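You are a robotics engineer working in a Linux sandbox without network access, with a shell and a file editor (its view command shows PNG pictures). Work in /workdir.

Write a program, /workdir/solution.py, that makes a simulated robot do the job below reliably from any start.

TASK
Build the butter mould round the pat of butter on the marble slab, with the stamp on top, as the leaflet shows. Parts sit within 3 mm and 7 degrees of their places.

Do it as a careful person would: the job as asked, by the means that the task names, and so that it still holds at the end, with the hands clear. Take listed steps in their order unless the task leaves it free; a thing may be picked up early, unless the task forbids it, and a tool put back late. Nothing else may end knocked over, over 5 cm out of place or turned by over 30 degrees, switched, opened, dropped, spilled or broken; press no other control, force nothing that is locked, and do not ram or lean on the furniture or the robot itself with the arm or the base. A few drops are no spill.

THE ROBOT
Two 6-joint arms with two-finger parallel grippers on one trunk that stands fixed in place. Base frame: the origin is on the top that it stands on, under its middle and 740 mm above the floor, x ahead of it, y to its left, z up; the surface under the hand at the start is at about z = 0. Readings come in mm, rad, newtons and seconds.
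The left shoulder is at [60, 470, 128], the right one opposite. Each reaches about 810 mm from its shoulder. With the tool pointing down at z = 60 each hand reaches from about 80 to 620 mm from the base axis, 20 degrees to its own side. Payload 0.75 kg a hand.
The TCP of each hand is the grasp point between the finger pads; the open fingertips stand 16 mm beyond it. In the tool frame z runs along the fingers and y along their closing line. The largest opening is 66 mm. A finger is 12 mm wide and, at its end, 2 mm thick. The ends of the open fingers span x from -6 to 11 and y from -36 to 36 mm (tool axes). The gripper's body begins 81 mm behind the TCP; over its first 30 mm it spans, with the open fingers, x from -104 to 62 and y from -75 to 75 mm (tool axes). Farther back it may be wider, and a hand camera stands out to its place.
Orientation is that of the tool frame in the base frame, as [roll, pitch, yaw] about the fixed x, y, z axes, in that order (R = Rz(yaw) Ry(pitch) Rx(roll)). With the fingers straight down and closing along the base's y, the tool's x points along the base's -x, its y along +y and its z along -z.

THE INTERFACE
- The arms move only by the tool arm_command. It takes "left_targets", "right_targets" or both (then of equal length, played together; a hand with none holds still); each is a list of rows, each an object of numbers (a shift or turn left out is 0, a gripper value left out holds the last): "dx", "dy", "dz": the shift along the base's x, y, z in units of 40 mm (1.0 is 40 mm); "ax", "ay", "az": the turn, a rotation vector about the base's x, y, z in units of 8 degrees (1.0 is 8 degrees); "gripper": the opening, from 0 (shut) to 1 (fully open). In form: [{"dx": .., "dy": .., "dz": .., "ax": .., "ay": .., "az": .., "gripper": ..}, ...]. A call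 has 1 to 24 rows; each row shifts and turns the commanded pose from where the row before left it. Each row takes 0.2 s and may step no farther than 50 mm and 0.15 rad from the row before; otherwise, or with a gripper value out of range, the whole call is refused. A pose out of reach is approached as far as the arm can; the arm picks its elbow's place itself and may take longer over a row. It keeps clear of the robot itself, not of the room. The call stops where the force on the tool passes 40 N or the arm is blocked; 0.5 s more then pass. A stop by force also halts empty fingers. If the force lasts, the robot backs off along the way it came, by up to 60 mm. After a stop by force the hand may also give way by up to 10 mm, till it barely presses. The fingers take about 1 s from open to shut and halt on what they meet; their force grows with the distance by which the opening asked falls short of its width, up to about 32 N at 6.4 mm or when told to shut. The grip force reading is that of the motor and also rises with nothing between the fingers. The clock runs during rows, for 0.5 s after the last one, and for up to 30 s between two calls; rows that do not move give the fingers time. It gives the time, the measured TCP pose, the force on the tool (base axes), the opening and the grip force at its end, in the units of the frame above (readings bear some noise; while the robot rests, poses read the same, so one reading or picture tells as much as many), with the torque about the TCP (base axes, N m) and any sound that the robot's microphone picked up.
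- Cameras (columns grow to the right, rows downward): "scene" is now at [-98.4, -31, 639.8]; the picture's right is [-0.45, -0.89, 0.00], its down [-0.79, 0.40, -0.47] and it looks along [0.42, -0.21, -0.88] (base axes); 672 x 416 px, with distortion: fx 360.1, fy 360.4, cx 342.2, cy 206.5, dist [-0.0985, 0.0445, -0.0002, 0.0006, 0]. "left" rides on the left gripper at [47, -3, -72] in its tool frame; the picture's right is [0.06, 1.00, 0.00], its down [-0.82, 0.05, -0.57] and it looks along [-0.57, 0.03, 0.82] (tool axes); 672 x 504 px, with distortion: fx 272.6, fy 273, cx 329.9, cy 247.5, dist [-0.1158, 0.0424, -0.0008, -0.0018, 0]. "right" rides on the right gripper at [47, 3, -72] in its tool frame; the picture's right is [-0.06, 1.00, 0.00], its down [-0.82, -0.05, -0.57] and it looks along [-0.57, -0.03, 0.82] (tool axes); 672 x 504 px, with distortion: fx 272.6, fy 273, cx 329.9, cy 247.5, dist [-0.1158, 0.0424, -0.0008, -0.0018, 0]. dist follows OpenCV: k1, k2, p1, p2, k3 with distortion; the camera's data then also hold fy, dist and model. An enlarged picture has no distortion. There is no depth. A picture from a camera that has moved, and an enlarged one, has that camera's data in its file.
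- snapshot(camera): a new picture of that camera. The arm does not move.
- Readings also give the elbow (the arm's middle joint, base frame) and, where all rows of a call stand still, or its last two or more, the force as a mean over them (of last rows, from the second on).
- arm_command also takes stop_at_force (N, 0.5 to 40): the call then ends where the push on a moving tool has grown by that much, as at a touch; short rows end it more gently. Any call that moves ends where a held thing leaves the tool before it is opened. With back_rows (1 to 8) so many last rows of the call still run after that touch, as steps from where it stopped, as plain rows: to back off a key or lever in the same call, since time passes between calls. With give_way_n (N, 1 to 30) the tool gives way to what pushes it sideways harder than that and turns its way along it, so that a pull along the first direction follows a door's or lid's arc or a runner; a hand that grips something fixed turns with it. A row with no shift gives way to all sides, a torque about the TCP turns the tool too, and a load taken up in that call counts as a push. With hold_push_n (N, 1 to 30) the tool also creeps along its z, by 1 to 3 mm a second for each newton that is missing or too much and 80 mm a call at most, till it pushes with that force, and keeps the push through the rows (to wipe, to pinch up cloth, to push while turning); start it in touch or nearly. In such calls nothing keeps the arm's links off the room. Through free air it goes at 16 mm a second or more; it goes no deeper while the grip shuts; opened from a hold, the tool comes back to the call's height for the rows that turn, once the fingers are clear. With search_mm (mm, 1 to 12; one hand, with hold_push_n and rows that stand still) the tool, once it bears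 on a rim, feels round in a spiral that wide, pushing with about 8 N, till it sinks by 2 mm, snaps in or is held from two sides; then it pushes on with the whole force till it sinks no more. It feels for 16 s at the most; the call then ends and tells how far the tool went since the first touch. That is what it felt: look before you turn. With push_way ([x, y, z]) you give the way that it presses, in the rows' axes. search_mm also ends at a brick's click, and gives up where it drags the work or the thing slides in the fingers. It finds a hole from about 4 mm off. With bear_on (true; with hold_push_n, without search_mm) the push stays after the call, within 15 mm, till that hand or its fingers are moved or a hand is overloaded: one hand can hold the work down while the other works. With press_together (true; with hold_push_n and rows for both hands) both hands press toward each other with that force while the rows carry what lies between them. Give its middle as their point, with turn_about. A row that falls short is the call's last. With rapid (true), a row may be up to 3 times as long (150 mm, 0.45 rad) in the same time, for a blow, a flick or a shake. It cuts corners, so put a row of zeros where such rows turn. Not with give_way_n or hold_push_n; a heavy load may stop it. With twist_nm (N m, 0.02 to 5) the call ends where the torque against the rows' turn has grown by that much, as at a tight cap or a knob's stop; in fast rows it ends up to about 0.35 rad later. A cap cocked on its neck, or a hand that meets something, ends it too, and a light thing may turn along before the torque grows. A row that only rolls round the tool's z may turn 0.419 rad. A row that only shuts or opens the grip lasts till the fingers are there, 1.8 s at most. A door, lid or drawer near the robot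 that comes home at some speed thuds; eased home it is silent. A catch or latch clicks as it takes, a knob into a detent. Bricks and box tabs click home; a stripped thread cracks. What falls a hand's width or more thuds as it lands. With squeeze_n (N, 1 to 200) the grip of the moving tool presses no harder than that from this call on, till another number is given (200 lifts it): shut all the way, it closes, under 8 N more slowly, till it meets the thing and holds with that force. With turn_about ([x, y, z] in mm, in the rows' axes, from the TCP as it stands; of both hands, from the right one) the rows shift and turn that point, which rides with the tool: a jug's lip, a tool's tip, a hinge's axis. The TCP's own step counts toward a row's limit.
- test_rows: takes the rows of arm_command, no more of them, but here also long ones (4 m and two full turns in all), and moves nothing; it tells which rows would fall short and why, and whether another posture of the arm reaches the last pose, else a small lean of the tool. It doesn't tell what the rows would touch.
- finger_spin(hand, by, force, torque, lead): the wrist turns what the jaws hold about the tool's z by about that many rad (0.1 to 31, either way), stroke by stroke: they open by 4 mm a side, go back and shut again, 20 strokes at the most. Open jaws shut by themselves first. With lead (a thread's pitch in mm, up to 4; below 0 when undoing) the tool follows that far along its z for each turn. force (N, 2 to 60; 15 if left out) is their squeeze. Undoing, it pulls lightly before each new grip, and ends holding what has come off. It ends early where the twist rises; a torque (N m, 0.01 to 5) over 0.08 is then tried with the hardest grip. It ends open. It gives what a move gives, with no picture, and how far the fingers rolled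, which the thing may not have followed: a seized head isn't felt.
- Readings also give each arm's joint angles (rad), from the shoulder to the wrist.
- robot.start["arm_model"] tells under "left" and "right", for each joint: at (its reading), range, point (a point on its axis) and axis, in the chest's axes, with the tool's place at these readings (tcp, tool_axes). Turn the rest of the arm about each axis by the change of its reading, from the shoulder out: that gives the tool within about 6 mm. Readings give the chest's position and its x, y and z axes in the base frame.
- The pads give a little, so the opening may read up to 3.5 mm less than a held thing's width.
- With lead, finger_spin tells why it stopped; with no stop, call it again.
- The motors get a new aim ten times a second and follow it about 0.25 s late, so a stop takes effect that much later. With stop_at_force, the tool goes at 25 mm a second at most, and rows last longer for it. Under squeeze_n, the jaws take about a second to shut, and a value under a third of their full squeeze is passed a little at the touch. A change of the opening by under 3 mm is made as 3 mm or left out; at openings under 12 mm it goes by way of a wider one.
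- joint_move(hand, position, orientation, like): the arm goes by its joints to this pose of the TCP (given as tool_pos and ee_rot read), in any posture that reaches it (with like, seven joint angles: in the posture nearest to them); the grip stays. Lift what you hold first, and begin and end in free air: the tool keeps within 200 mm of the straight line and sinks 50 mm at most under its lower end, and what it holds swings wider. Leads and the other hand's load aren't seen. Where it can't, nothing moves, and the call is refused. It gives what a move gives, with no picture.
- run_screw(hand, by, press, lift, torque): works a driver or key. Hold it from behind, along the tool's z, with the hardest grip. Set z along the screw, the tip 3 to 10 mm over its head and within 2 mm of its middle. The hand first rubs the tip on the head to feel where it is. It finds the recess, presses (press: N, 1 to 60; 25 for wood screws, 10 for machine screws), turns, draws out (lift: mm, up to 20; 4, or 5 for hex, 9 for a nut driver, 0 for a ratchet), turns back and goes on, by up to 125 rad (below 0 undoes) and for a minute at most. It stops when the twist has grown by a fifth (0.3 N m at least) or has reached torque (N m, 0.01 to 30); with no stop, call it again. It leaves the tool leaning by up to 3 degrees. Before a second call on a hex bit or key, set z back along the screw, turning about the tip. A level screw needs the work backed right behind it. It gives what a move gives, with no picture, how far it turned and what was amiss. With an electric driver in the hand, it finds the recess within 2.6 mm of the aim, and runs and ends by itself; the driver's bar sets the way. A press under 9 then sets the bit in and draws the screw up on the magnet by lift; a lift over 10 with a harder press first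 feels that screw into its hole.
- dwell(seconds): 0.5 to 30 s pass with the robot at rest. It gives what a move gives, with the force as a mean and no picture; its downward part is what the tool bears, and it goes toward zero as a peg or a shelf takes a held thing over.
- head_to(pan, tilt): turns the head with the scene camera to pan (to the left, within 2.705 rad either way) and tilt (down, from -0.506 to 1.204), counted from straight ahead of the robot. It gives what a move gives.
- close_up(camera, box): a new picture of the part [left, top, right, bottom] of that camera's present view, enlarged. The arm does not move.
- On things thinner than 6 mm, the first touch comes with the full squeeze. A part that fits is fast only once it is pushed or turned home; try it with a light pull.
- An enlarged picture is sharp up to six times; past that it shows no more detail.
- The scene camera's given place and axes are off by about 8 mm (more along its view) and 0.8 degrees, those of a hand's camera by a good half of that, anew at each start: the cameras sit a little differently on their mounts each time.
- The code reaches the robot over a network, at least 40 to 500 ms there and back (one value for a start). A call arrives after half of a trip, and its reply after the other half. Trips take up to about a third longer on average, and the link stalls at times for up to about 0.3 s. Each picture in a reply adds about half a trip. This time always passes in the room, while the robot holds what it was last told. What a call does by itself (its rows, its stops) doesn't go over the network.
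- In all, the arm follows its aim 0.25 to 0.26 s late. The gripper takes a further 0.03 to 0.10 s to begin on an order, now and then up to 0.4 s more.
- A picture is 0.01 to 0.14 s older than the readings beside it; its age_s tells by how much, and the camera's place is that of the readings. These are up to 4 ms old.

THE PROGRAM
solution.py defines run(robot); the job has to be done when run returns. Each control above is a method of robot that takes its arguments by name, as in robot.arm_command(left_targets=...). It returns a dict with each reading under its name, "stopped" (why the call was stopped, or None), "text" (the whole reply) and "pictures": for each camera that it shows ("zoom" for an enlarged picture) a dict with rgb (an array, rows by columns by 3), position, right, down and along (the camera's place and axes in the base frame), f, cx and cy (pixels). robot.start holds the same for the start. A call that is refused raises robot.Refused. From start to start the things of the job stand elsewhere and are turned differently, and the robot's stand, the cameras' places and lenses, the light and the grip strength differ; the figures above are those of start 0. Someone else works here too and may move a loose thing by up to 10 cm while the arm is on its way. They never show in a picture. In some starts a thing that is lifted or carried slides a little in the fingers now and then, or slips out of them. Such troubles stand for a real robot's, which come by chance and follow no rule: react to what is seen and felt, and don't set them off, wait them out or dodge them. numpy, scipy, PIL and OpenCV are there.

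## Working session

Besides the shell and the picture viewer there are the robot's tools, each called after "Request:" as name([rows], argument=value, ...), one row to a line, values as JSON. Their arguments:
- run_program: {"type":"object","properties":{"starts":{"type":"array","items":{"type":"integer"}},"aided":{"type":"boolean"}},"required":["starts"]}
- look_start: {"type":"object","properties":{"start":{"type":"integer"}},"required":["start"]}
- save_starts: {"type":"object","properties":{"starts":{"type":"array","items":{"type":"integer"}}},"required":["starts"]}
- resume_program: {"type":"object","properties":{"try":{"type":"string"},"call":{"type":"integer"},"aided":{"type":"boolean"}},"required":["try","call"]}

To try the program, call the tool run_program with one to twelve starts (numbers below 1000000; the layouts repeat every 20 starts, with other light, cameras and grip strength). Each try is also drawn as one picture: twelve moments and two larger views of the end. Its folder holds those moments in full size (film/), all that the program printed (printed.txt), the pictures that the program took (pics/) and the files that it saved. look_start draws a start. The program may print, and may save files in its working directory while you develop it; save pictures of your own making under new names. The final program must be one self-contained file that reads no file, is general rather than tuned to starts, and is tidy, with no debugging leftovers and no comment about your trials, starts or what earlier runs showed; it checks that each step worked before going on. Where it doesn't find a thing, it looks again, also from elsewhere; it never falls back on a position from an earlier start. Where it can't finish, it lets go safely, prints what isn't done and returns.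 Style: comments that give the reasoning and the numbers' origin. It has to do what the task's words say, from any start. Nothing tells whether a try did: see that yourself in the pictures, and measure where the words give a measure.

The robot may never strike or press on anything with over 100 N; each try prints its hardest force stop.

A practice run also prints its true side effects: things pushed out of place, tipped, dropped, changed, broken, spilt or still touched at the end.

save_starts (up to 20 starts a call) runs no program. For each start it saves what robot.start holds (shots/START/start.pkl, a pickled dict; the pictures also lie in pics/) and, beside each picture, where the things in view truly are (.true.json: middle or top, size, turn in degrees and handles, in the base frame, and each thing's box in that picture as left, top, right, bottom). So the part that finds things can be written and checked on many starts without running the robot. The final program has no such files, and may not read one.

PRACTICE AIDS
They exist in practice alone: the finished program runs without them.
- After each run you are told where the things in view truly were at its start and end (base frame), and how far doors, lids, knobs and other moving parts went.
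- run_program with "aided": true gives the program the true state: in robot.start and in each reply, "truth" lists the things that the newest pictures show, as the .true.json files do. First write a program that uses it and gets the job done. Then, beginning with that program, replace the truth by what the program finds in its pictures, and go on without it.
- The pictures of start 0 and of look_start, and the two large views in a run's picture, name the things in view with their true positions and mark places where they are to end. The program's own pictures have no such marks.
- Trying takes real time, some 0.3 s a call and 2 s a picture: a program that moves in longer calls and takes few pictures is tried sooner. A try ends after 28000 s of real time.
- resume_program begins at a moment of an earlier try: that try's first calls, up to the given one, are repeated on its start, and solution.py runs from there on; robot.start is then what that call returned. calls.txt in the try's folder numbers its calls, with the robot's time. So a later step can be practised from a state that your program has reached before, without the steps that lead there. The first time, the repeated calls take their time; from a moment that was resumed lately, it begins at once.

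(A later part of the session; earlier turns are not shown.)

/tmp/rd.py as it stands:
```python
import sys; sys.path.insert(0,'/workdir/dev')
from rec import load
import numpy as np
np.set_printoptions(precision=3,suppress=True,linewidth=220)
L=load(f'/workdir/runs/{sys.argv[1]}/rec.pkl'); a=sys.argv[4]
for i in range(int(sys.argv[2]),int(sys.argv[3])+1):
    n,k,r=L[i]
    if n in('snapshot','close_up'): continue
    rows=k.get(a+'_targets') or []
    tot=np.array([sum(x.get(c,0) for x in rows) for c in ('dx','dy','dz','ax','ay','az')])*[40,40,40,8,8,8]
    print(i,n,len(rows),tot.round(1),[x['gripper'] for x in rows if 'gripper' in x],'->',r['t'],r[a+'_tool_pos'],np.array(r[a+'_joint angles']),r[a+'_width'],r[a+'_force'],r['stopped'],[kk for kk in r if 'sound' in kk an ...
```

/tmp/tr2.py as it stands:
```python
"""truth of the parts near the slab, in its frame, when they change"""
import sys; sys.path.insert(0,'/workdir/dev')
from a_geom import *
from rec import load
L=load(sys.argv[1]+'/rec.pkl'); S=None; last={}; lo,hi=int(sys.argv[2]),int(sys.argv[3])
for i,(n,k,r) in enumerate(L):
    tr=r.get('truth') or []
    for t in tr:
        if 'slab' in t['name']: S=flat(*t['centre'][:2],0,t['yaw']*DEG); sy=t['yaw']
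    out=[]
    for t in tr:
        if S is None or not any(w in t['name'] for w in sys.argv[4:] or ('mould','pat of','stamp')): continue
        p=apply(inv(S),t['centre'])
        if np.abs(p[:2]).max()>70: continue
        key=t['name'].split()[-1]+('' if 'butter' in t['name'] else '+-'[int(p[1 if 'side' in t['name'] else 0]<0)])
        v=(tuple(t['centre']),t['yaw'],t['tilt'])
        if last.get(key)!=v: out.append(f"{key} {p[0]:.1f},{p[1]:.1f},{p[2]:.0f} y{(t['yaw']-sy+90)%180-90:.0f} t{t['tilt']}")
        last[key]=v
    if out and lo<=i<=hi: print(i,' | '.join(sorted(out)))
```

View /tmp/a.png

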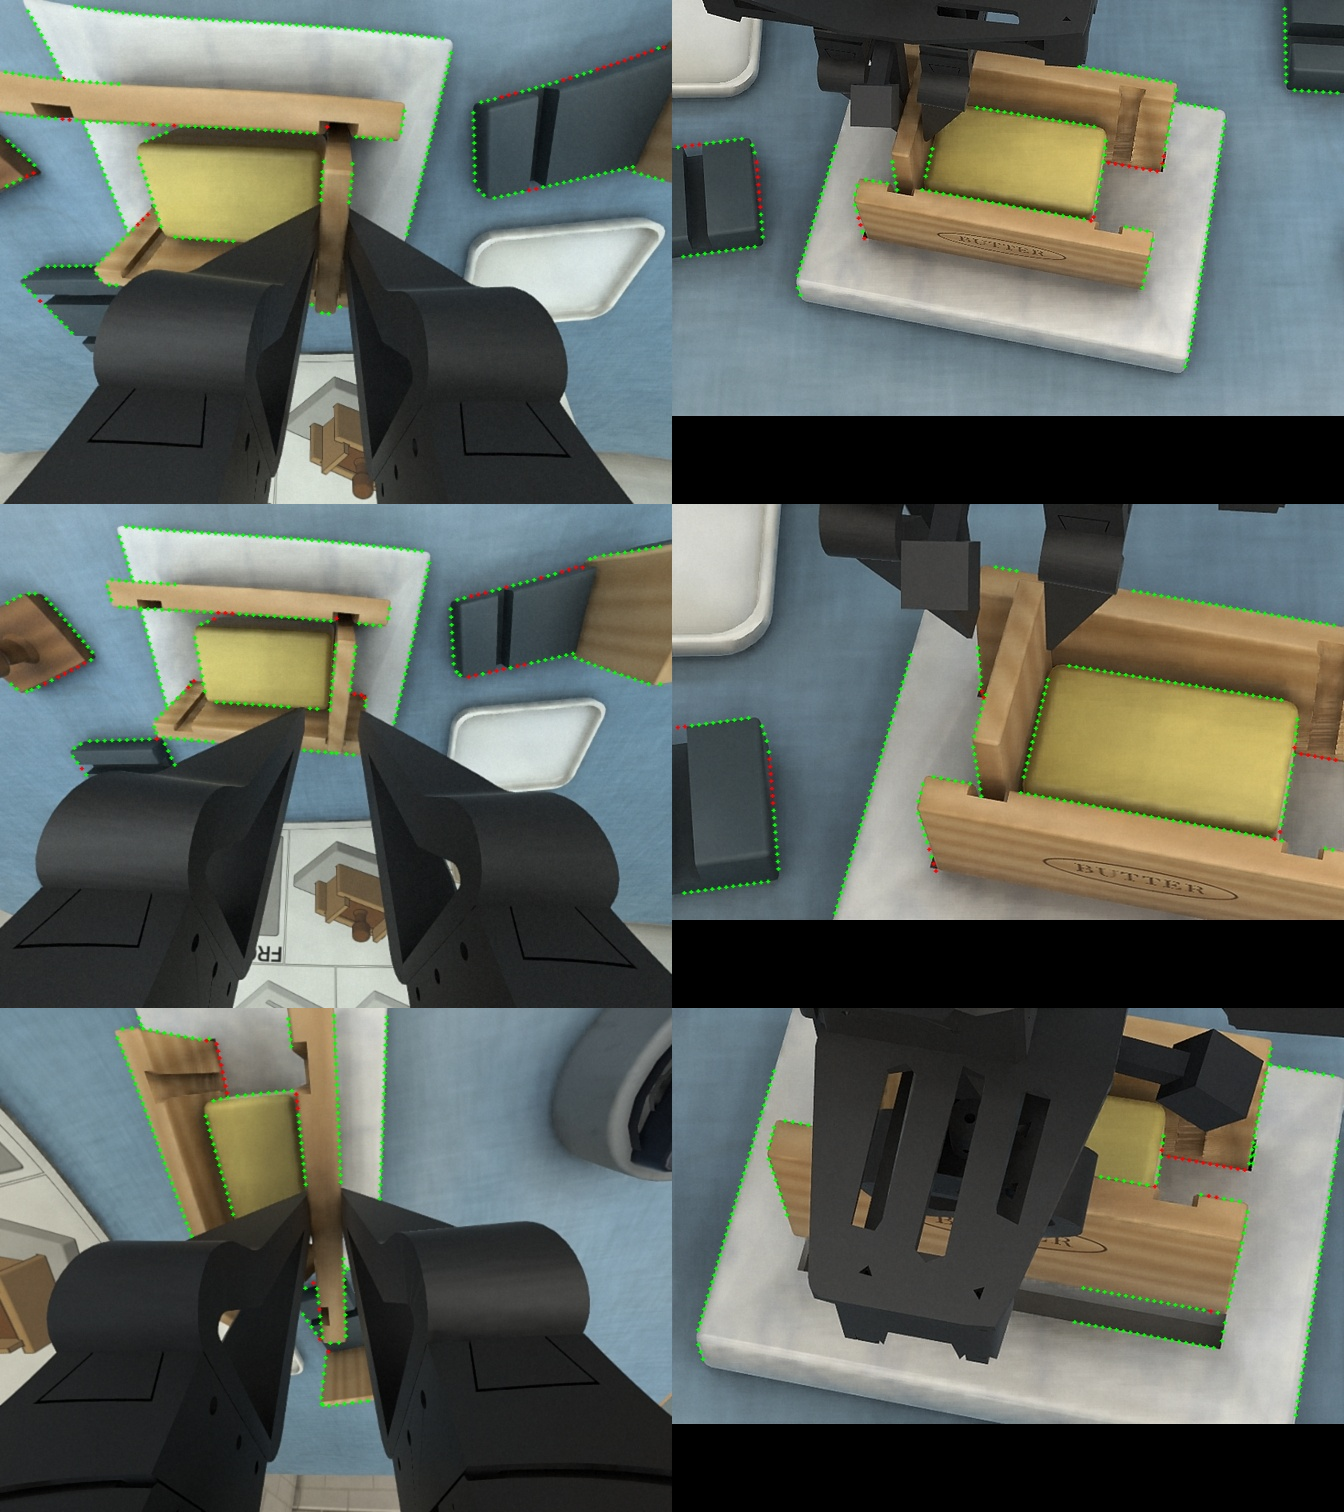

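```bash
cd /workdir; for d in runs/019_*; do echo "== $d"; awk '/PLAN/{p=($3=="short"||$3=="stamp")} p&&/entry|seat|AGAIN|PUT/' $d/log.txt | cut -c1-125 | head -30; done | head -230
```

```text
== runs/019_start0
[487] entry 2 [-0.23  0.96 52.68 -8.39  0.03  0.57] past [-0.   -0.14] depth 3.4 [0. 0. 0.]
[490] entry 3 [-0.29  2.   42.89 -1.47  0.24  0.44] past [-0.    1.19] depth 8.4 [0. 0. 0.]
[493] seat 25 [-0.45  2.45 25.69  0.33  0.24 -0.03] [ 0.4 -0.7  2.4] 6.8
[496] seat -1 [-0.41  1.27 -0.14 -0.06  0.12  0.11] [-1.1  1.   3.7] 6.8
[500] PUT short end [-1.    0.22 -0.26  0.59 -0.02  0.64]
[531] entry 2 [-0.57  1.14 53.03 -8.15 -0.09 -0.52] past [-0.    0.05] depth 3.0 [0. 0. 0.]
[534] entry 3 [-0.11  1.77 44.89 -1.3   0.    0.42] past [-0.    0.96] depth 6.5 [0. 0. 0.]
[537] seat 25 [ 0.54 -0.57 26.82 -1.23 -0.57 -0.7 ] [ 5.2  5.5 -0.1] 6.8
[540] seat -1 [ 0.19 -0.41  0.99  0.05 -0.21  0.26] [ 0.7 -1.8  3.4] 6.8
[544] PUT short end [-0.63  0.6   0.54  0.3  -0.16  0.37]
[575] entry 2 [ 1.   -1.15 29.22 -0.25  5.58 -0.44] past [-0.19 -0.  ] depth 4.7 [0. 0. 0.]
[578] entry 3 [ 1.33 -1.23 23.4   0.16  0.31  0.02] past [ 0.33 -0.  ] depth 6.3 [0. 0. 0.]
[585] entry 2 [ 0.63  0.4  12.37 -4.99  0.46  0.58] past [ 0.   -0.69] depth 5.7 [0. 0. 0.]
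[588] entry 3 [-0.17  1.78  8.42 -1.19 -0.22 -0.12] past [-0.    0.77] depth 6.9 [0. 0. 0.]
[596] PUT stamp [ 0.14  0.5  -0.07  0.3   0.19  0.13]
== runs/019_start1
[168] entry 2 [-0.82  0.09 49.84 -8.13  0.27 -0.3 ] past [-0. -1.] depth 6.2 [0. 0. 0.]
[171] entry 2 [-0.6   2.   48.89 -7.92  0.37  0.01] past [-0.    0.93] depth 7.0 [0.  1.8 0. ]
[174] entry 3 [-0.71  1.98 42.76 -1.85  0.16 -0.68] past [-0.    1.16] depth 8.3 [0.  0.9 0. ]
[177] seat 25 [ 0.12  1.04 24.69 -0.49  0.21  0.39] [0.1 0.5 1.3] 7.0
[180] seat -1 [ 0.38 -0.14 -0.14 -1.24 -0.1  -0.41] [-0.5 -0.5  6.7] 7.0
[184] PUT short end [-0.61  0.23 -0.28 -0.4   0.1  -0.83]
[210] entry 2 [ 0.23  0.96 52.37 -7.92 -0.57 -0.51] past [ 0.   -0.11] depth 3.5 [0. 0. 0.]
[213] entry 3 [-0.59  0.81 43.11 -1.25 -0.25 -0.29] past [-0.  0.] depth 8.3 [0. 0. 0.]
[216] seat 25 [-0.91 -2.64 29.2  -0.47 -0.83 -0.05] [  2.4 -11.8   0.1] 7.0
[219] seat -1 [-0.61 -1.73  6.1   0.05 -1.39  0.99] [ 3.1 -7.6  7.1] 7.2
[222] seat -4 [ 0.12 -2.3   1.78 -0.74 -1.39  0.08] [ 1.5 -5.8  6.4] 7.2
[225] seat -7 [ 0.33 -2.5   0.76 -0.46 -1.57  0.13] [  2.9 -14.    2. ] 7.2
[229] PUT short end [-0.86 -0.34 -0.    0.12  0.08 -0.23]
[259] entry 2 [ 0.69  0.65 29.79  0.52  5.66 -0.33] past [-0.5  0. ] depth 4.2 [0. 0. 0.]
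[262] entry 3 [ 1.21  0.97 22.74  0.17  0.51  0.39] past [0.21 0.  ] depth 6.8 [0. 0. 0.]
[269] entry 2 [-0.01  0.88 14.39 -5.46  0.13 -0.04] past [ 0.   -0.23] depth 3.9 [0. 0. 0.]
[272] entry 3 [-0.88  1.32  9.66 -1.2  -0.04  0.  ] past [-0.    0.31] depth 5.8 [0. 0. 0.]
[280] PUT stamp [-0.46 -0.19 -0.    0.06 -0.17  0.01]
== runs/019_start11
[273] entry 2 [-0.11  0.57 52.08 -8.25  0.09  0.04] past [-0.   -0.53] depth 4.0 [0. 0. 0.]
[276] entry 3 [-0.79  1.91 42.37 -1.96  0.26 -1.2 ] past [-0.    1.08] depth 8.6 [0. 0. 0.]
[279] seat 25 [-0.6   0.48 23.32 -0.82 -0.17 -0.77] [0.6 1.5 1.8] 6.8
[282] seat -1 [-0.21  0.62  0.03 -0.29 -0.48  0.77] [-0.4  2.1  4.9] 6.8
[286] PUT short end [-0.54  0.11 -0.05 -0.84 -0.05  0.12]
[311] entry 2 [-0.84  1.34 50.98 -8.12 -0.01 -0.62] past [-0.    0.26] depth 5.0 [0. 0. 0.]
[314] entry 3 [-0.42  2.06 46.96 -1.82  0.05  0.15] past [-0.    1.25] depth 4.1 [0. 0. 0.]
[317] seat 25 [-0.34 -0.6  28.22 -0.63 -0.22  0.1 ] [0.1 1.2 1.2] 6.8
[320] seat -1 [-0.39  0.34  2.81  0.11 -0.16 -0.12] [ 1.5 -0.7  2.2] 6.8
[323] seat -4 [-0.36  1.14  0.14  0.5   0.31  0.4 ] [ 2.7 -1.4  9.8] 6.8
[327] PUT short end [-0.85  0.36 -0.11 -0.28 -0.04  0.44]
[353] entry 2 [ 0.76 -2.58 24.79 -0.81  5.11 -0.13] past [-0.4 -0. ] depth 8.8 [0. 0. 0.]
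[356] entry 3 [ 0.13 -2.3  16.   -0.76  1.22 -0.02] past [-0.88 -0.  ] depth 12.8 [0. 0. 0.]
[381] entry 2 [ 0.81 -0.43 27.66 -0.13  5.36  0.52] past [-0.37 -0.  ] depth 6.1 [0. 0. 0.]
[384] entry 3 [ 1.09 -1.88 20.76 -0.82  1.04 -0.19] past [ 0.09 -0.  ] depth 8.2 [0. 0. 0.]
[391] entry 2 [-0.34  1.13 15.02 -4.89  0.1  -0.18] past [-0.    0.04] depth 3.0 [0. 0. 0.]
[394] entry 3 [-0.87  0.89 10.45 -1.22  0.43  0.24] past [-0.   -0.12] depth 4.7 [0. 0. 0.]
[401] PUT stamp [-0.42 -1.33  0.07  0.31  0.52  0.54]
== runs/019_start13
[185] entry 2 [-0.4  -0.23 51.86 -9.08  0.27  0.01] past [-0.   -1.38] depth 4.6 [0. 0. 0.]
[188] entry 2 [ 0.34  2.74 51.7  -7.87 -0.02 -0.16] past [0.   1.68] depth 4.2 [0.  1.8 0. ]
[191] entry 3 [ 0.02  2.36 43.32 -1.23 -0.15 -0.69] past [0.   1.55] depth 8.1 [0.  0.9 0. ]
[194] seat 25 [ 0.22 -0.53 23.77 -2.47 -0.39 -0.9 ] [-1.3  2.2 -0.1] 6.8
[197] seat -1 [-0.5  -0.67  4.38 -1.04 -0.26 -0.64] [-1.2  4.6 11.8] 6.8
[200] seat -4 [-0.71 -0.78  3.33  0.64 -0.05 -0.76] [-1.3  4.4 12.3] 7.0
[203] seat -7 [-0.12 -1.62  2.56 -0.93  0.13 -0.56] [ 2.6 -0.6  7.5] 7.0
[207] PUT short end [-0.63 -0.76  4.14 -0.2   0.3  -0.42]
[281] entry 2 [ 0.18  0.61 54.28 -8.42  0.18  0.08] past [ 0.   -0.49] depth 1.8 [0. 0. 0.]
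[284] entry 3 [-0.29  0.66 44.37 -1.58 -0.07  0.39] past [-0.   -0.15] depth 6.9 [0. 0. 0.]
[287] seat 25 [ 0.15  1.38 27.37 -0.15 -0.08  0.38] [-0.8 -0.3  1.6] 6.8
[290] seat -1 [-0.53 -1.59 -0.21 -1.64  0.4  -0.05] [ 0.4 -0.3  8.4] 6.8
[294] PUT short end [-0.68 -0.53 -0.18 -0.57 -0.33 -0.41]
[319] entry 2 [ 0.37  2.24 52.69 -6.48 -0.33  0.13] past [0.   1.26] depth 2.5 [0. 0. 0.]
[322] entry 3 [-0.29  2.6  40.06 -0.55 -0.23  0.63] past [-0.   1.8] depth 11.7 [0. 0. 0.]
[325] seat 25 [-0.35 -1.43 27.41 -0.92 -0.73 -0.45] [  2.8 -11.4   2. ] 6.8
[328] seat -1 [ 0.01 -1.91  3.51 -2.24 -1.05 -0.3 ] [ 1.5 -5.1  5.4] 6.8
[331] seat -4 [ 0.2  -1.23  1.48 -0.12 -1.24 -0.51] [ 2.2 -9.6  2.2] 6.8
[335] PUT short end [-0.44 -0.49  0.02  0.43  0.13  0.39]
[361] entry 2 [ 0.25  0.14 28.99 -0.29  5.79 -0.52] past [-0.95 -0.  ] depth 5.0 [0. 0. 0.]
[364] entry 3 [ 0.45 -1.45 22.49 -0.44  0.86  0.17] past [-0.56 -0.  ] depth 6.7 [0. 0. 0.]
[371] entry 2 [ 1.36  0.62 15.7  -3.4  -0.84  0.28] past [ 0.   -0.42] depth 1.7 [0. 0. 0.]
[374] entry 3 [ 1.87  1.44 10.03 -0.7  -0.89  0.37] past [0.   0.43] depth 5.1 [0. 0. 0.]
[382] PUT stamp [-0.6   1.04  0.08 -1.09  0.84 -0.05]
== runs/019_start14
[184] entry 2 [-1.87  1.23 52.42 -7.21  0.38 -0.11] past [-0.   0.2] depth 3.1 [0. 0. 0.]
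[187] entry 3 [-1.63 -0.55 45.72 -2.77  0.83  0.09] past [-0.   -1.38] depth 4.9 [0. 0. 0.]
[190] seat 25 [-0.16 -0.32 27.17  0.52 -0.74  0.12] [ 3.  -9.5  0.6] 7.1
[193] seat -1 [-0.31 -1.05  5.01 -0.62 -0.09 -0.13] [ 1.9 -5.5  0.6] 7.1
[196] seat -4 [-0.41 -1.35 -0.62 -0.25  0.46  0.63] [ 0.8 -5.3 -0.9] 7.1
[200] PUT short end [-0.76 -0.57 -0.29  0.37  0.33  0.71]
[232] entry 2 [ 0.38  0.61 53.66 -8.07 -0.11  0.05] past [ 0.   -0.47] depth 2.3 [0. 0. 0.]
[235] entry 3 [-0.04  0.43 41.61 -2.19 -0.07 -0.29] past [ 0.   -0.39] depth 9.3 [0. 0. 0.]
[238] seat 25 [ 0.29  0.24 24.28 -0.45 -0.03 -0.08] [-2.  -2.7  1.1] 7.1
[241] seat -1 [-0.07 -0.22 -0.4   0.9  -0.07  0.12] [-0.5  0.1  6.4] 7.1
[245] PUT short end [-0.67  0.55 -0.11  0.12  0.21  0.21]
[271] entry 2 [ 3.42  0.05 28.98 -0.73  2.52 -0.69] past [ 2.38 -0.  ] depth 2.8 [0. 0. 0.]
[274] entry 3 [-1.24  2.08 20.56  1.03  4.11  0.07] past [-2.34  0.  ] depth 6.1 [0. 0. 0.]
[282] entry 2 [ 0.54  0.76 15.32 -4.69  0.21  0.1 ] past [ 0.   -0.32] depth 2.6 [0. 0. 0.]
[285] entry 3 [-0.31  0.51  9.83 -1.22  0.29  0.22] past [-0.  -0.5] depth 5.5 [0. 0. 0.]
[292] PUT stamp [-0.15  0.12 -0.05 -0.19  0.81  0.18]
== runs/019_start2
[522] entry 2 [ 0.31  0.31 49.91 -7.89  0.12  0.16] past [ 0.   -0.76] depth 6.0 [0. 0. 0.]
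[525] entry 2 [ 0.35  1.24 50.08 -8.04  0.13  0.12] past [0.   0.16] depth 5.9 [0.  1.8 0. ]
[528] entry 3 [ 0.32  1.27 41.56 -1.82  0.1  -0.16] past [0.   0.46] depth 9.5 [0.  0.9 0. ]
[531] seat 25 [ 0.18 -2.76 24.29 -0.05  0.05  0.32] [ 4.  -9.9  0. ] 7.0
[534] seat -1 [ 0.35 -1.23  0.49  0.28  0.08 -0.39] [ 1.3 -4.   5.4] 7.0
[538] PUT short end [ 1.02 -0.38 -0.37  0.36  0.14 -0.08]
[564] entry 2 [ 0.05  0.91 52.9  -7.98 -0.04  0.21] past [-0.   -0.16] depth 3.0 [0. 0. 0.]
[567] entry 3 [ 0.05  1.16 43.47 -1.38  0.02 -0.86] past [0.   0.34] depth 7.9 [0. 0. 0.]
[570] seat 25 [-0.55  0.49 23.2  -0.28  0.15 -0.19] [0.2 0.2 1.9] 7.0
[573] seat -1 [-0.49 -0.05 -0.27 -0.07  0.21 -0.39] [-3.6 -4.2  4.9] 7.0
[577] PUT short end [ 0.06  0.05 -0.05  0.04 -0.13 -0.12]
[603] entry 2 [ 0.58  1.6  29.59  0.16  4.94  0.15] past [-0.57  0.  ] depth 3.9 [0. 0. 0.]
[606] entry 3 [ 1.14 -0.29 23.79  0.02  0.61  0.48] past [0.14 0.  ] depth 5.8 [0. 0. 0.]
[613] entry 2 [ 0.68  2.08 15.17 -4.84 -0.19  0.14] past [0.   0.99] depth 2.9 [0. 0. 0.]
[616] entry 3 [-0.56  2.22 10.58 -1.34  0.1   0.13] past [-0.    1.22] depth 4.8 [0. 0. 0.]
[624] PUT stamp [-0.14  0.06  0.01 -0.02 -0.11  0.24]
== runs/019_start3
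== runs/019_start4
[453] entry 2 [ 0.24 -1.5  50.72 -7.62 -0.26 -0.18] past [ 0.   -2.55] depth 5.0 [0. 0. 0.]
[456] entry 2 [ 0.21  3.16 49.44 -5.87 -0.15 -0.09] past [0.   2.22] depth 5.5 [0.  1.8 0. ]
[459] entry 3 [ 0.19  2.3  41.15 -2.16 -0.3  -0.66] past [0.   1.48] depth 9.8 [0.  0.9 0. ]
[462] seat 25 [ 0.34 -0.69 23.34  0.07  0.09 -0.07] [ 1.9 -9.   0.6] 7.0
[465] seat -1 [ 0.31 -1.49  0.41 -0.25  0.15 -0.47] [ 1.6 -0.7  7.3] 7.0
[469] PUT short end [ 0.84 -0.68 -0.28  0.33  0.26 -0.07]
[498] entry 2 [ 0.16  0.99 51.48 -7.96 -0.15  0.24] past [ 0.   -0.08] depth 4.4 [0. 0. 0.]
[501] entry 3 [-0.15  2.12 43.19 -1.21 -0.11  0.59] past [-0.    1.32] depth 8.2 [0. 0. 0.]
[504] seat 25 [-0.12  1.14 24.08 -0.31 -0.32  0.21] [-0.4  3.   0.2] 7.0
[507] seat -1 [-0.22 -0.39  0.24 -0.14 -0.12  0.08] [ 1.7 -1.6  4.8] 7.0
[511] PUT short end [-0.91  0.28 -0.04 -0.15 -0.17 -0.38]
[536] entry 2 [ 1.42 -1.13 29.17 -0.96  4.05 -0.68] past [ 0.32 -0.  ] depth 3.6 [0. 0. 0.]
[539] entry 3 [ 0.75  0.55 21.18  0.55  2.02  0.05] past [-0.28  0.  ] depth 7.2 [0. 0. 0.]
[546] entry 2 [ 0.01  0.63 13.96 -4.05  0.77 -0.32] past [ 0.   -0.43] depth 3.7 [0. 0. 0.]
[549] entry 3 [-0.51  1.79  7.9  -0.78  0.19  0.05] past [-0.    0.79] depth 7.6 [0. 0. 0.]
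[557] PUT stamp [-0.85 -1.32  0.    1.34 -0.88  0.07]
[593] entry 2 [ 0.87 -1.07 28.29 -0.42  4.81 -0.95] past [-0.28 -0.  ] depth 5.1 [0. 0. 0.]
[596] entry 3 [ 1.02  0.55 19.91  0.72  1.25  0.17] past [0.01 0.  ] depth 8.9 [0. 0. 0.]
[603] entry 2 [ 0.46  0.37 14.62 -5.07 -0.16 -0.13] past [ 0.   -0.73] depth 3.5 [0. 0. 0.]
[606] entry 2 [ 0.71  1.77 15.55 -5.21 -0.25  0.13] past [0.   0.67] depth 2.6 [0.  1.8 0. ]
[609] entry 3 [ 0.69  2.1   8.32 -0.87 -0.06  0.23] past [0.  1.1] depth 7.3 [0.  0.9 0. ]
[617] PUT stamp [ 0.39 -0.04  0.01  0.09 -0.08  0.03]
[653] entry 2 [ 0.9  -1.59 28.88 -0.76  5.16 -1.  ] past [-0.27 -0.  ] depth 4.7 [0. 0. 0.]
[656] entry 3 [ 1.11  0.08 19.86  0.27  1.14  0.12] past [0.1 0. ] depth 9.2 [0. 0. 0.]
[663] entry 2 [ 0.25 -0.85 15.63 -5.54 -0.19  0.16] past [ 0.   -1.97] depth 2.7 [0. 0. 0.]
[666] entry 2 [-0.08  1.61 16.61 -5.34 -0.32  0.14] past [-0.    0.51] depth 1.6 [0.  1.8 0. ]
[669] entry 3 [ 0.76  1.66  9.78 -1.14 -0.03  0.16] past [0.   0.66] depth 5.7 [0.  0.9 0. ]
[677] PUT stamp [ 0.09 -0.19  0.03  0.19 -0.36 -0.09]
[717] entry 2 [ 0.52 -2.08 30.28 -0.12  5.69 -0.04] past [-0.68 -0.  ] depth 3.7 [0. 0. 0.]
[720] entry 3 [ 0.33  0.04 22.54  0.02  1.2  -0.08] past [-0.68 -0.  ] depth 6.6 [0. 0. 0.]
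== runs/019_start5
[166] entry 2 [ 0.31  0.3  50.75 -7.66 -0.12 -0.15] past [ 0.   -0.75] depth 5.0 [0. 0. 0.]
[169] entry 2 [ 0.14  1.81 48.64 -7.6  -0.1  -0.56] past [0.   0.76] depth 7.1 [0.  1.8 0. ]
[172] entry 3 [-1.02  1.87 43.11 -1.79  0.36 -1.43] past [-0.    1.05] depth 8.0 [0.  0.9 0. ]
[175] seat 25 [ 0.38  0.42 23.89  0.07 -0.82  0.01] [-0.9  0.5  1.7] 6.8
[178] seat -1 [-0.43 -0.41 -0.24  0.19 -0.2   0.31] [ 1.2 -0.7  9.2] 6.8
[182] PUT short end [-1.07 -0.25  0.15 -0.08 -0.42 -0.06]
[206] entry 2 [ 0.59 -0.91 50.95 -9.59 -0.18  0.68] past [ 0.  -2.1] depth 5.7 [0. 0. 0.]
[209] entry 2 [ 0.41  0.67 50.43 -8.78 -0.2   0.57] past [ 0.   -0.46] depth 5.9 [0.  1.8 0. ]
[212] entry 3 [ 0.18  0.31 44.02 -2.69  0.27  0.91] past [-0.   -0.53] depth 6.6 [0.  0.9 0. ]
[215] seat 25 [ 0.09  0.12 26.39 -0.85  0.25  0.09] [ 0.7 -0.7  2.9] 6.8
[218] seat -1 [ 0.4  -0.58  0.81  0.97  0.21 -0.42] [ 0.7 -0.1  2. ] 6.8
[222] PUT short end [ 1.29  0.   -0.07  0.13 -0.67 -1.16]
[247] entry 2 [ 1.82 -0.56 27.58 -0.14  4.36  0.46] past [ 0.7 -0. ] depth 5.5 [0. 0. 0.]
[250] entry 3 [ 2.08 -1.44 22.51 -1.92  0.07 -0.15] past [ 1.08 -0.  ] depth 6.6 [0. 0. 0.]
[260] entry 2 [ 0.02  0.27 16.27 -4.64  0.05  0.25] past [-0.   -0.81] depth 1.7 [0. 0. 0.]
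[263] entry 2 [-0.74  1.07 14.94 -5.23  0.08  0.25] past [-0.   -0.03] depth 3.3 [0.  1.8 0. ]
[266] entry 3 [-1.5   2.17  9.97 -1.24  0.13  0.28] past [-0.    1.17] depth 5.4 [0.  0.9 0. ]
[274] PUT stamp [-0.57  0.12 -0.06 -0.43 -0.75  0.14]
== runs/019_start6
== runs/019_start7
[185] entry 2 [-0.02  0.5  51.79 -8.16 -0.19 -0.72] past [ 0.   -0.59] depth 4.2 [0. 0. 0.]
[188] entry 3 [ 0.24  1.13 45.83 -2.02 -0.1  -0.18] past [0.   0.31] depth 5.2 [0. 0. 0.]
[191] seat 25 [ 0.29  0.67 27.03 -0.15 -0.11  0.  ] [-3.9  6.  -1. ] 6.8
[194] seat -1 [ 0.18  0.9   0.18  0.33 -0.48  0.2 ] [ 1.3 -2.8  5.7] 6.8
[198] PUT short end [ 1.23  0.43  0.11  0.25 -0.07 -0.08]
[226] entry 2 [ 0.48 -0.09 51.57 -8.71  0.07  0.15] past [ 0.   -1.21] depth 4.7 [0. 0. 0.]
[229] entry 2 [ 0.57  0.5  50.16 -8.73 -0.06  0.09] past [ 0.   -0.63] depth 6.1 [0.  1.8 0. ]
[232] entry 3 [ 0.78  0.66 42.42 -2.25  0.02  0.18] past [ 0.   -0.16] depth 8.5 [0.  0.9 0. ]
[235] seat 25 [ 0.24  0.32 24.51  0.06  0.44  0.28] [ 0.3 -0.1  2. ] 6.8
[238] seat -1 [ 0.4   0.21 -0.76  1.15 -0.03  0.13] [-1.5 -2.4  9.2] 6.8
[242] PUT short end [ 1.   -1.48 -0.28 -0.3   0.2   0.2 ]
[268] entry 2 [-1.1   1.28 28.6   0.21  6.49 -0.25] past [-2.35  0.  ] depth 5.9 [0. 0. 0.]
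[271] entry 2 [ 3.15  1.2  28.22 -0.15  4.03  0.26] past [2.05 0.  ] depth 4.6 [1.8 0.  0. ]
[274] entry 3 [ 0.15  0.99 22.   -0.52  3.17 -0.33] past [-0.91  0.  ] depth 5.6 [0.9 0.  0. ]
[281] entry 2 [-1.92  1.01 12.36 -4.68  1.06 -0.43] past [-0.   -0.07] depth 5.6 [0. 0. 0.]
[284] entry 3 [-0.26  1.45 10.28 -1.26 -0.53 -0.08] past [-0.    0.45] depth 4.8 [0. 0. 0.]
[291] PUT stamp [ 0.3   0.62 -0.03 -0.39 -0.37  0.08]
== runs/019_start9
[266] entry 2 [ 0.53  0.84 53.75 -8.17 -0.21  0.06] past [ 0.   -0.24] depth 2.3 [0. 0. 0.]
[269] entry 3 [ 0.2  -0.01 45.52 -1.92 -0.5   0.35] past [ 0.   -0.83] depth 5.5 [0. 0. 0.]
[272] seat 25 [ 0.43 -1.71 28.11 -0.97 -0.42 -0.32] [-1.7  3.8  0. ] 6.9
[275] seat -1 [ 0.93 -0.49  1.71  0.28 -0.21  1.58] [-0.7  1.6  0.6] 6.9
[278] seat -4 [ 0.5  -0.6  -0.17  0.25 -0.18  0.27] [ 0.5 -0.8  7.1] 6.9
[282] PUT short end [ 0.39 -0.76  0.01 -0.41 -0.17 -1.68]
[313] entry 2 [ 0.22  0.64 48.24 -7.91  0.34 -0.49] past [ 0.   -0.43] depth 7.6 [0. 0. 0.]
[316] entry 3 [-0.17  1.78 40.85 -1.25  0.18 -0.32] past [-0.    0.98] depth 10.5 [0. 0. 0.]
[319] seat 25 [-0.29 -1.14 20.88 -0.46  0.36 -0.16] [-1.6  2.9  0.2] 6.9
[322] seat -1 [ 0.02 -1.61 -0.11 -0.07  0.02  0.41] [ 4.  -3.8  7.6] 6.9
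[326] PUT short end [-0.82  0.12 -0.12 -0.29 -0.29  0.45]
```

```bash
cd /workdir; python3 - <<'E'
import cv2,glob,numpy as np,re
ims=[]
for s in (4,0,1,2,5,7):
    d=f'/workdir/runs/019_start{s}'
    log=open(d+'/log.txt').read()
    n=int(re.search(r'\[(\d+)\] PUT stamp',log)[1])
    f=sorted(glob.glob(d+'/dbg_*'))
    a=[x for x in f if f'dbg_{n:03d}_' in x][-1]; b=f[f.index(a)+1]
    A=cv2.imread(a); B=cv2.imread(b)
    ims.append(np.hstack([A[:416],B[:416]]))
cv2.imwrite('/tmp/a.png',np.vstack(ims[:3]));cv2.imwrite('/tmp/b.png',np.vstack(ims[3:]))
E
```

```text
(no output)
```

View /tmp/a.png

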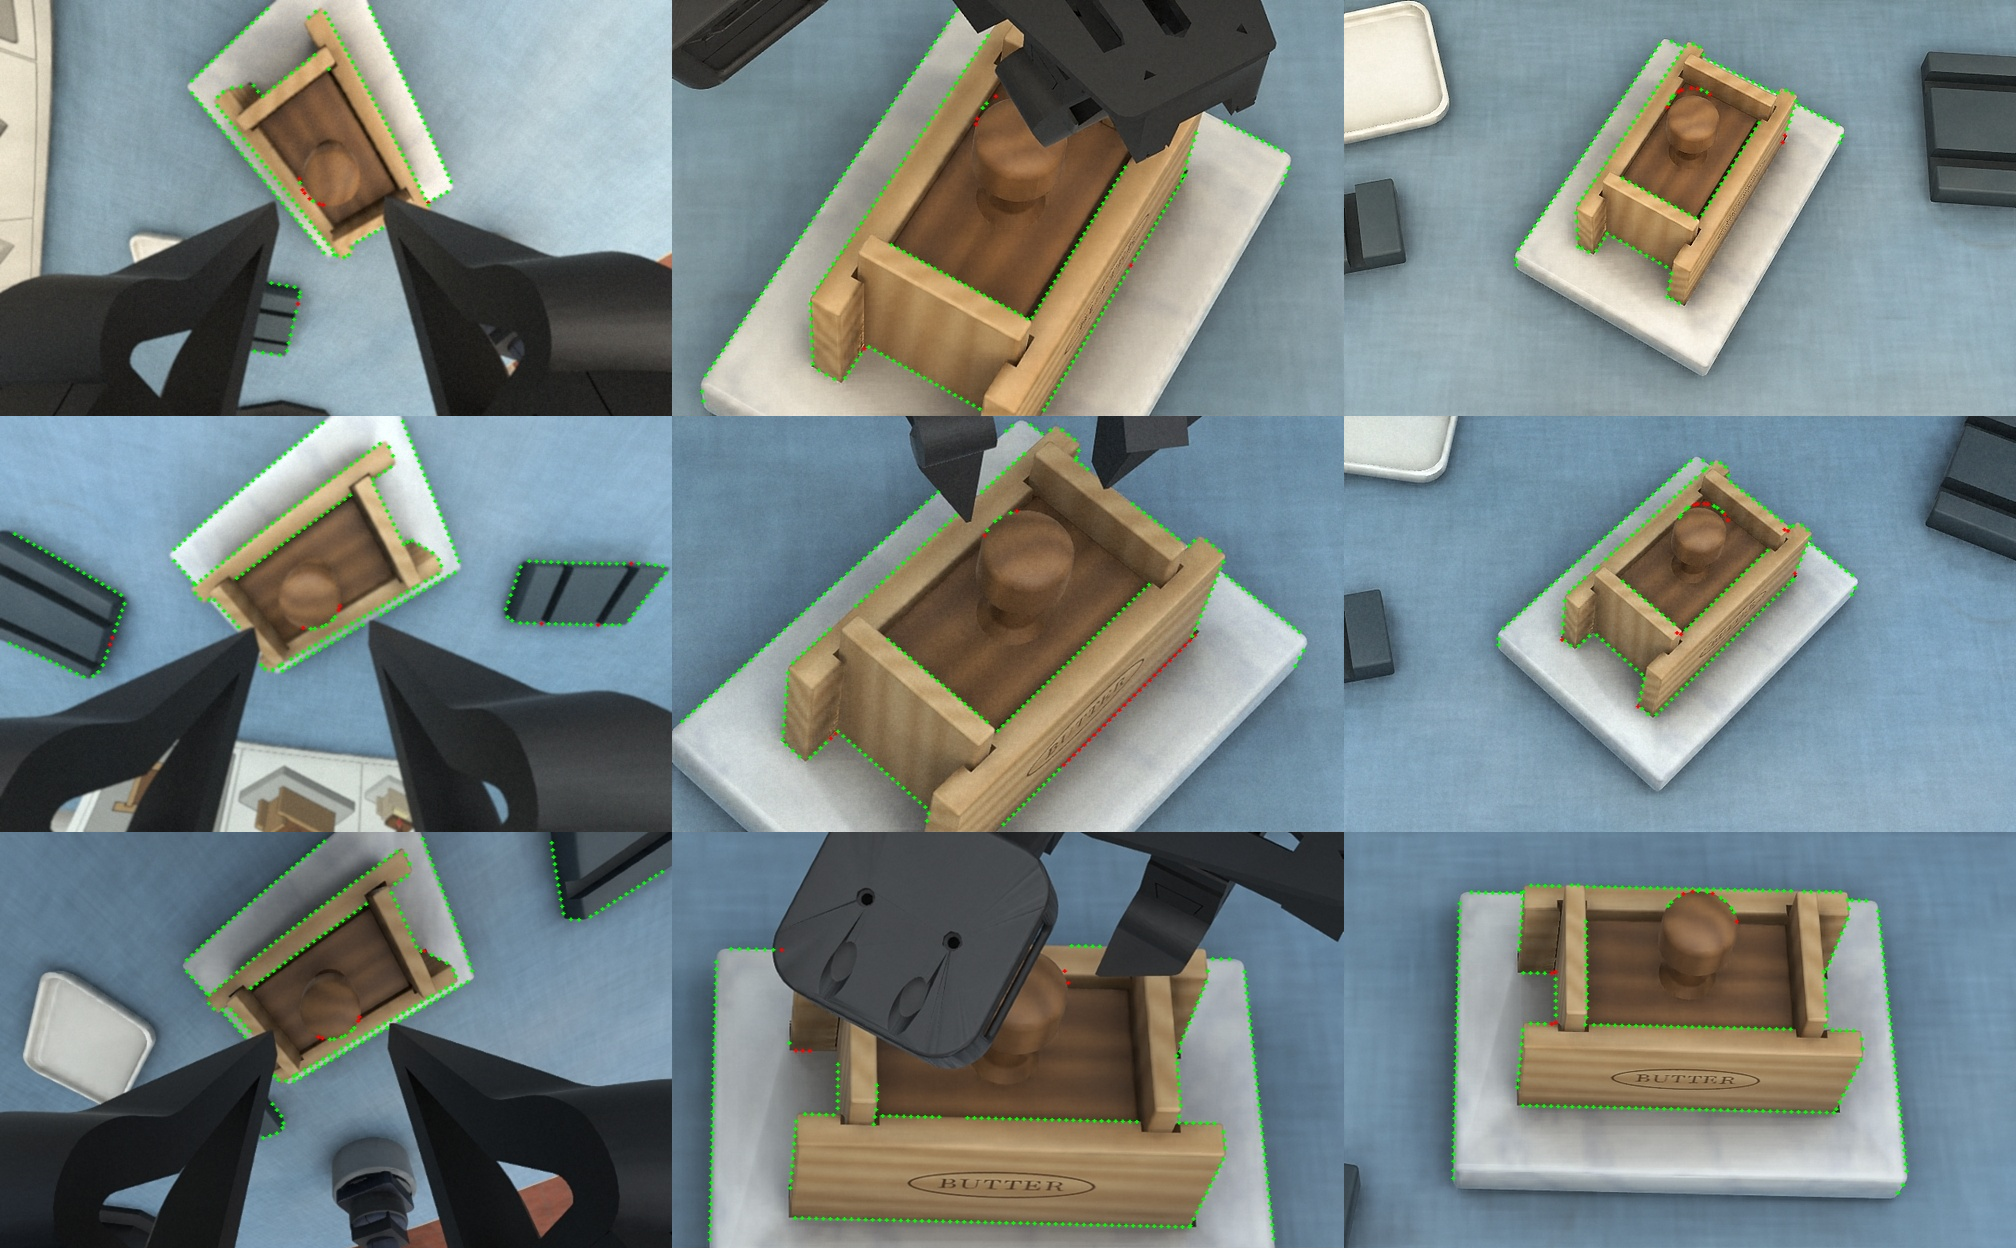

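```bash
cd /workdir; python3 /tmp/rd.py 019_start2 40 50 left; python3 /tmp/tr2.py runs/019_start2 40 52; awk -F'[][]' '$2>=38 && $2<=47' runs/019_start0/log.txt | cut -c1-200;  python3 /tmp/rd.py 019_start0 36 46 left; python3 /tmp/tr2.py runs/019_start0 36 47; for s in 3 6; do n=$(grep -m1 SETBACK runs/019_start$s/log.txt | tr -d '[]' | cut -d' ' -f1); echo == $s $n; python3 /tmp/rd.py 019_start$s $((n-8)) $((n+2)) right;  awk -F'[][]' -v n=$n '$2>=n-8 && $2<=n+16' runs/019_start$s/log.txt | cut -c1-200; done
```

```text
40 arm_command 5 [  0.5  -0.2 -12.2  -0.6   0.2   0.1] [] -> 57.3 [288.6, -43.9, 57.4] [ 1.225  0.716  0.     1.072 -0.223  1.229  0.986] 43.2 [1.3, -3.0, 1.5] None []
41 arm_command 2 [ 0.5 -0.7 15.2 -1.4 -0.6 -0.4] [] -> 58.3 [288.5, -43.4, 57.2] [ 1.225  0.714  0.     1.075 -0.222  1.225  0.986] 43.2 [3.3, -10.8, -1.7] None []
44 arm_command 4 [-0.1  0.6 -3.4 -0.2  0.2  0. ] [] -> 60.1 [288.2, -41.8, 54.2] [ 1.225  0.709  0.     1.094 -0.222  1.213  0.986] 43.2 [3.8, -9.7, -2.0] None []
47 arm_command 4 [-1.4  0.5 -6.3  0.9  0.  -0.2] [0.8666666666666667] -> 62.2 [288.2, -40.0, 52.9] [ 1.225  0.709  0.     1.1   -0.225  1.213  0.988] 57.2 [-1.1, 3.6, -1.9] None []
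48 arm_command 10 [-0.2  2.1 53.7 -0.5 -0.2  0.5] [] -> 64.7 [288.5, -39.2, 100.7] [ 1.225  0.668  0.     1.012 -0.22   1.335  0.965] 57.2 [1.4, -4.9, -1.7] None []
40 butter 0.7,1.2,47 y0 t0
41 butter 1.0,0.3,47 y0 t0
44 butter 2.2,-0.4,44 y0 t0
47 butter 2.5,-1.3,42 y0 t0
[39]   look left surprise [ 0.35  0.17  0.06 -0.11  0.06  0.01] slab:71/71,48/54 block:2/2,13/15 block:0/0,8/15 side:7/8,16/16 end:0/0,2/2 butter:50/70,6/11 stamp:28/32,10/10 
[39]       TRUTH pat of butter [236.0, -100.0, 47.0] yaw -45.0 tilt 2
[39] steer [-0.63 -0.19  0.72  0.12  0.43  0.02]
[42]   look left surprise [-0.45  0.01  0.08  0.03  0.07 -0.03] slab:79/79,57/63 block:2/2,13/15 block:0/0,7/14 side:6/7,17/17 end:0/0,2/2 butter:47/68,6/11 stamp:24/34,10/10 
[42] down [ 0.51 -0.96 -0.41 -0.19  1.42  0.15] [-0.7  5.1 -0.5]
[46]   look left surprise [-0.57 -0.96 -0.28  0.16 -0.09  0.06] slab:83/83,90/113 block:5/5,0/0 side:7/8,0/0 butter:68/68,41/41 stamp:30/41,0/0 
[46] PUT pat of butter [ 2.42 -1.82  0.08  0.18  0.02  0.88]
[46] PLAN pat of butter right 0.2 True [232.15 -98.78  24.01]
[46] route 0 0 0.12 5.2 [17, 40]
[47] route 0 0 0.12 12.0 [40, 40]
36 arm_command 5 [  2.2   1.4 -12.3   0.4  -0.7   0.4] [] -> 65.9 [235.5, -104.6, 64.3] [ 1.326  0.782  0.     0.935 -0.171  1.176  0.607] 43.3 [1.7, -1.8, 0.8] None []
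37 arm_command 4 [-3.2 -0.7 -2.4  0.2  0.1 -0.3] [] -> 67.5 [235.0, -104.9, 61.2] [ 1.328  0.782  0.     0.944 -0.173  1.164  0.607] 43.3 [0.7, -2.4, 1.0] None []
40 arm_command 4 [-0.1 -0.3 -3.6  0.1  0.1 -0. ] [] -> 70.7 [234.3, -103.3, 56.0] [ 1.328  0.792  0.     0.944 -0.171  1.171  0.607] 43.3 [-0.7, 5.1, -0.5] None []
43 arm_command 4 [ 1.   0.3  9.8 -0.5 -0.   0.2] [0.8681818181818182] -> 74.1 [234.4, -103.1, 56.2] [ 1.328  0.792  0.     0.942 -0.171  1.175  0.607] 57.4 [1.0, -4.6, -0.7] None []
44 arm_command 10 [-0.7  1.  55.9 -0.9  0.   0. ] [] -> 76.9 [234.1, -103.0, 101.2] [ 1.326  0.773  0.     0.826 -0.157  1.311  0.576] 57.4 [0.0, -0.4, -4.2] None []
36 butter 0.7,0.7,51 y1 t2
37 butter 0.7,-0.7,48 y1 t1
38 butter 0.0,-0.0,47 y1 t1
39 butter 0.0,-0.0,47 y1 t2
40 butter -1.4,-0.0,43 y1 t1
43 butter -2.9,1.4,42 y1 t0
== 3 122
115 arm_command 8 [ -1.3   3.7 -30.    0.1  -0.2  -0.1] [] -> 192.4 [353.3, -119.8, 76.3] [ 0.906  0.44   0.     1.466 -0.075  1.279  1.995] 29.9 [-0.9, 0.8, 1.8] None []
118 arm_command 4 [ 2.3  0.   8.4  0.7 -0.6  0. ] [0.0] -> 196.0 [353.0, -120.1, 76.1] [ 0.906  0.44   0.     1.466 -0.075  1.281  1.995] 9.9 [0.7, 1.3, 0.0] None []
119 arm_command 9 [-0.8  0.3 48.3  0.8 -0.3  0.4] [] -> 198.7 [353.9, -120.0, 116.5] [ 0.904  0.405  0.     1.384 -0.073  1.398  1.977] 9.9 [1.1, 0.6, -3.3] None []
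122 arm_command 24 [-97.6 136.9  20.2   9.3  -0.5 154.3] [] -> 204.2 [322.0, -57.6, 158.8] [ 1.005  0.456  0.     1.157 -0.002  1.511  0.948] 0.0 [-1.6, -2.8, 0.0] stopped in row 11 (right hand): the held thing left the tool; the commanded pose is now the measured one []
123 dwell 0 [0 0 0 0 0 0] [] -> 207.0 [322.2, -57.5, 159.1] [ 1.005  0.456  0.     1.155 -0.002  1.513  0.948] 0.0 [-1.5, -1.9, -1.9] None []
124 arm_command 7 [-1.   1.8 18.3 -0.5  0.5  0.4] [] -> 209.3 [321.2, -57.3, 177.6] [ 1.007  0.461  0.     1.086 -0.002  1.587  0.946] 0.0 [-2.9, -4.0, -3.0] None []
[114]   look right surprise [-0.2  -0.27  0.07 -0.07 -0.02  0.07] slab:0/0,25/25 block:61/92,98/101 side:80/80,60/60 stamp:4/4,0/0 
[114] steer [-1.68 -1.86  2.47  0.19 -0.09  0.05]
[115]     move [-0.3  -1.1   0.33  0.32  0.06  0.06]
[117]   look right surprise [-0.21  0.05 -0.02 -0.16 -0.09  0.1 ] slab:0/0,25/25 block:77/97,73/73 side:62/62,44/44 
[117] steer [-0.59 -0.83  0.62  0.1  -0.    0.05]
[118] gripped 9.9 33.1
[121]   look right surprise [ 0.45  0.12 -0.26  0.07  0.12 -0.19] block:41/61,93/97 side:63/67,83/83 stamp:10/10,0/0 
[121]       TRUTH long mould side [353.0, -116.0, 80.0] yaw -59.0 tilt 1
[121] in hand [-0.84  0.21  1.14  0.86  0.09 -0.07]
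[121] route 30 0 0.12 1.7 [24, 24]
[122] SETBACK the right arm stopped: stopped in row 11 (right hand): the held thing left the tool; the commanded pose is now the measured one
[124] route 0 0 0.12 12.0 [40, 40]
[127] fit slab(171, 192) long side(54, 54) pat of butter(39, 40)
[127]       TRUTH long mould side [326.0, -31.0, 28.0] yaw -3.0 tilt 90
[128] fit long block(94, 122)
[129] fit small block(94, 105) short end(53, 54) short end(55, 55)
[130] fit stamp(105, 106)
[131] fit long side(0, 68)
[132] fit long side(23, 87)
[133] fit long side(13, 69)
[133] fit long side(13, 70)
[133] fit long side(4, 67)
[138] fit slab(148, 166) long side(50, 50) pat of butter(31, 34)
== 6 110
102 arm_command 8 [ -0.    1.  -30.7   0.1   0.1   0.2] [] -> 132.9 [301.9, -235.2, 74.6] [ 0.798  0.084  0.     2.002 -0.052  1.098  2.599] 30.0 [0.3, 1.3, 2.7] None []
105 arm_command 4 [ 1.   0.9  5.9  0.5 -0.7 -0.1] [0.0] -> 135.2 [301.7, -235.3, 74.2] [ 0.798  0.086  0.     2.004 -0.052  1.098  2.599] 10.1 [2.3, 2.5, 0.0] None []
106 arm_command 9 [ 1.1  0.9 45.2  0.6 -0.6 -0.2] [] -> 137.6 [302.1, -235.7, 113.2] [ 0.799  0.026  0.     1.932 -0.052  1.223  2.595] 10.1 [-0.4, 0.4, -4.0] None []
109 arm_command 24 [-25.  196.8  51.9  -1.5   7.1 165.5] [] -> 144.2 [279.5, -38.2, 170.6] [ 1.107  0.483  0.     1.073 -0.012  1.623  0.003] 9.8 [-4.0, -6.5, -3.5] None []
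110 arm_command 9 [-26.1  38.9 -29.8  -0.6   1.4  40.1] [] -> 146.9 [253.2, 0.7, 138.0] [ 1.183  0.606  0.     0.977 -0.007  1.613 -0.62 ] 0.0 [1.9, 6.1, 1.5] stopped in row 9 (right hand): the held thing left the tool; the commanded pose is now the measured one []
111 dwell 0 [0 0 0 0 0 0] [] -> 149.4 [253.2, 0.5, 137.8] [ 1.183  0.604  0.     0.979 -0.007  1.613 -0.62 ] 0.0 [2.2, 4.8, 0.7] None []
112 arm_command 9 [-0.2  0.8 33.7 -0.7  0.1 -0.5] [] -> 151.8 [253.5, 1.4, 176.2] [ 1.185  0.625  0.     0.815 -0.01   1.761 -0.611] 0.0 [-3.5, -8.6, -2.7] None []
[102]     move [-1.93 -0.34 -1.13  0.18 -0.14  0.36]
[104]   look right surprise [-0.08  0.09  0.06 -0.07  0.22  0.09] slab:0/0,21/21 block:46/74,33/56 side:89/89,50/50 side:0/0,1/1 
[104] steer [-2.04 -0.21 -0.97  0.09  0.11  0.46]
[105] gripped 10.1 32.9
[108]   look right surprise [-0.15 -0.22 -0.46 -0.03  0.02  0.04] slab:0/1,1/1 block:29/63,20/41 side:72/73,84/84 
[108]       TRUTH long mould side [298.0, -224.0, 78.0] yaw -106.0 tilt 0
[108] in hand [-2.42  0.09 -0.48  0.35  0.08  0.17]
[108] route 30 0 0.12 2.2 [27, 24]
[110] SETBACK the right arm stopped: stopped in row 9 (right hand): the held thing left the tool; the commanded pose is now the measured one
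[112] route 0 0 0.12 12.0 [40, 40]
[115] fit slab(135, 174) long side(49, 49) pat of butter(37, 39)
[115]       TRUTH long mould side [245.0, 0.0, 55.0] yaw 97.0 tilt 0
[116] fit long block(90, 110)
[116]       TRUTH long mould side [177.0, -14.0, 45.0] yaw -80.0 tilt 0
[117] fit small block(58, 75) short end(28, 28) short end(42, 42)
[118] fit stamp(89, 91)
[119] fit long side(0, 73)
[120] fit long side(17, 66)
[121] fit long side(53, 61)
[121] notches [169.48   6.99]
[121] PLAN long side right 0.7 True [228.97  -3.88  14.13]
[121] route 0 0 0.12 12.0 [40, 40]
[125]   look right surprise [-0.76  0.27  0.47 -0.19  0.15 -0.2 ] slab:38/106,106/108 side:1/69,32/40 side:34/34,45/52 butter:17/44,45/46 ABSENT long side
[125]   look right surprise [-1.3   1.96 -0.12  0.66  0.33 -0.35] slab:34/102,96/109 side:3/69,26/34 side:34/34,49/52 butter:18/44,45/46 ABSENT long side
[125] SETBACK not seen where expected: long side
```

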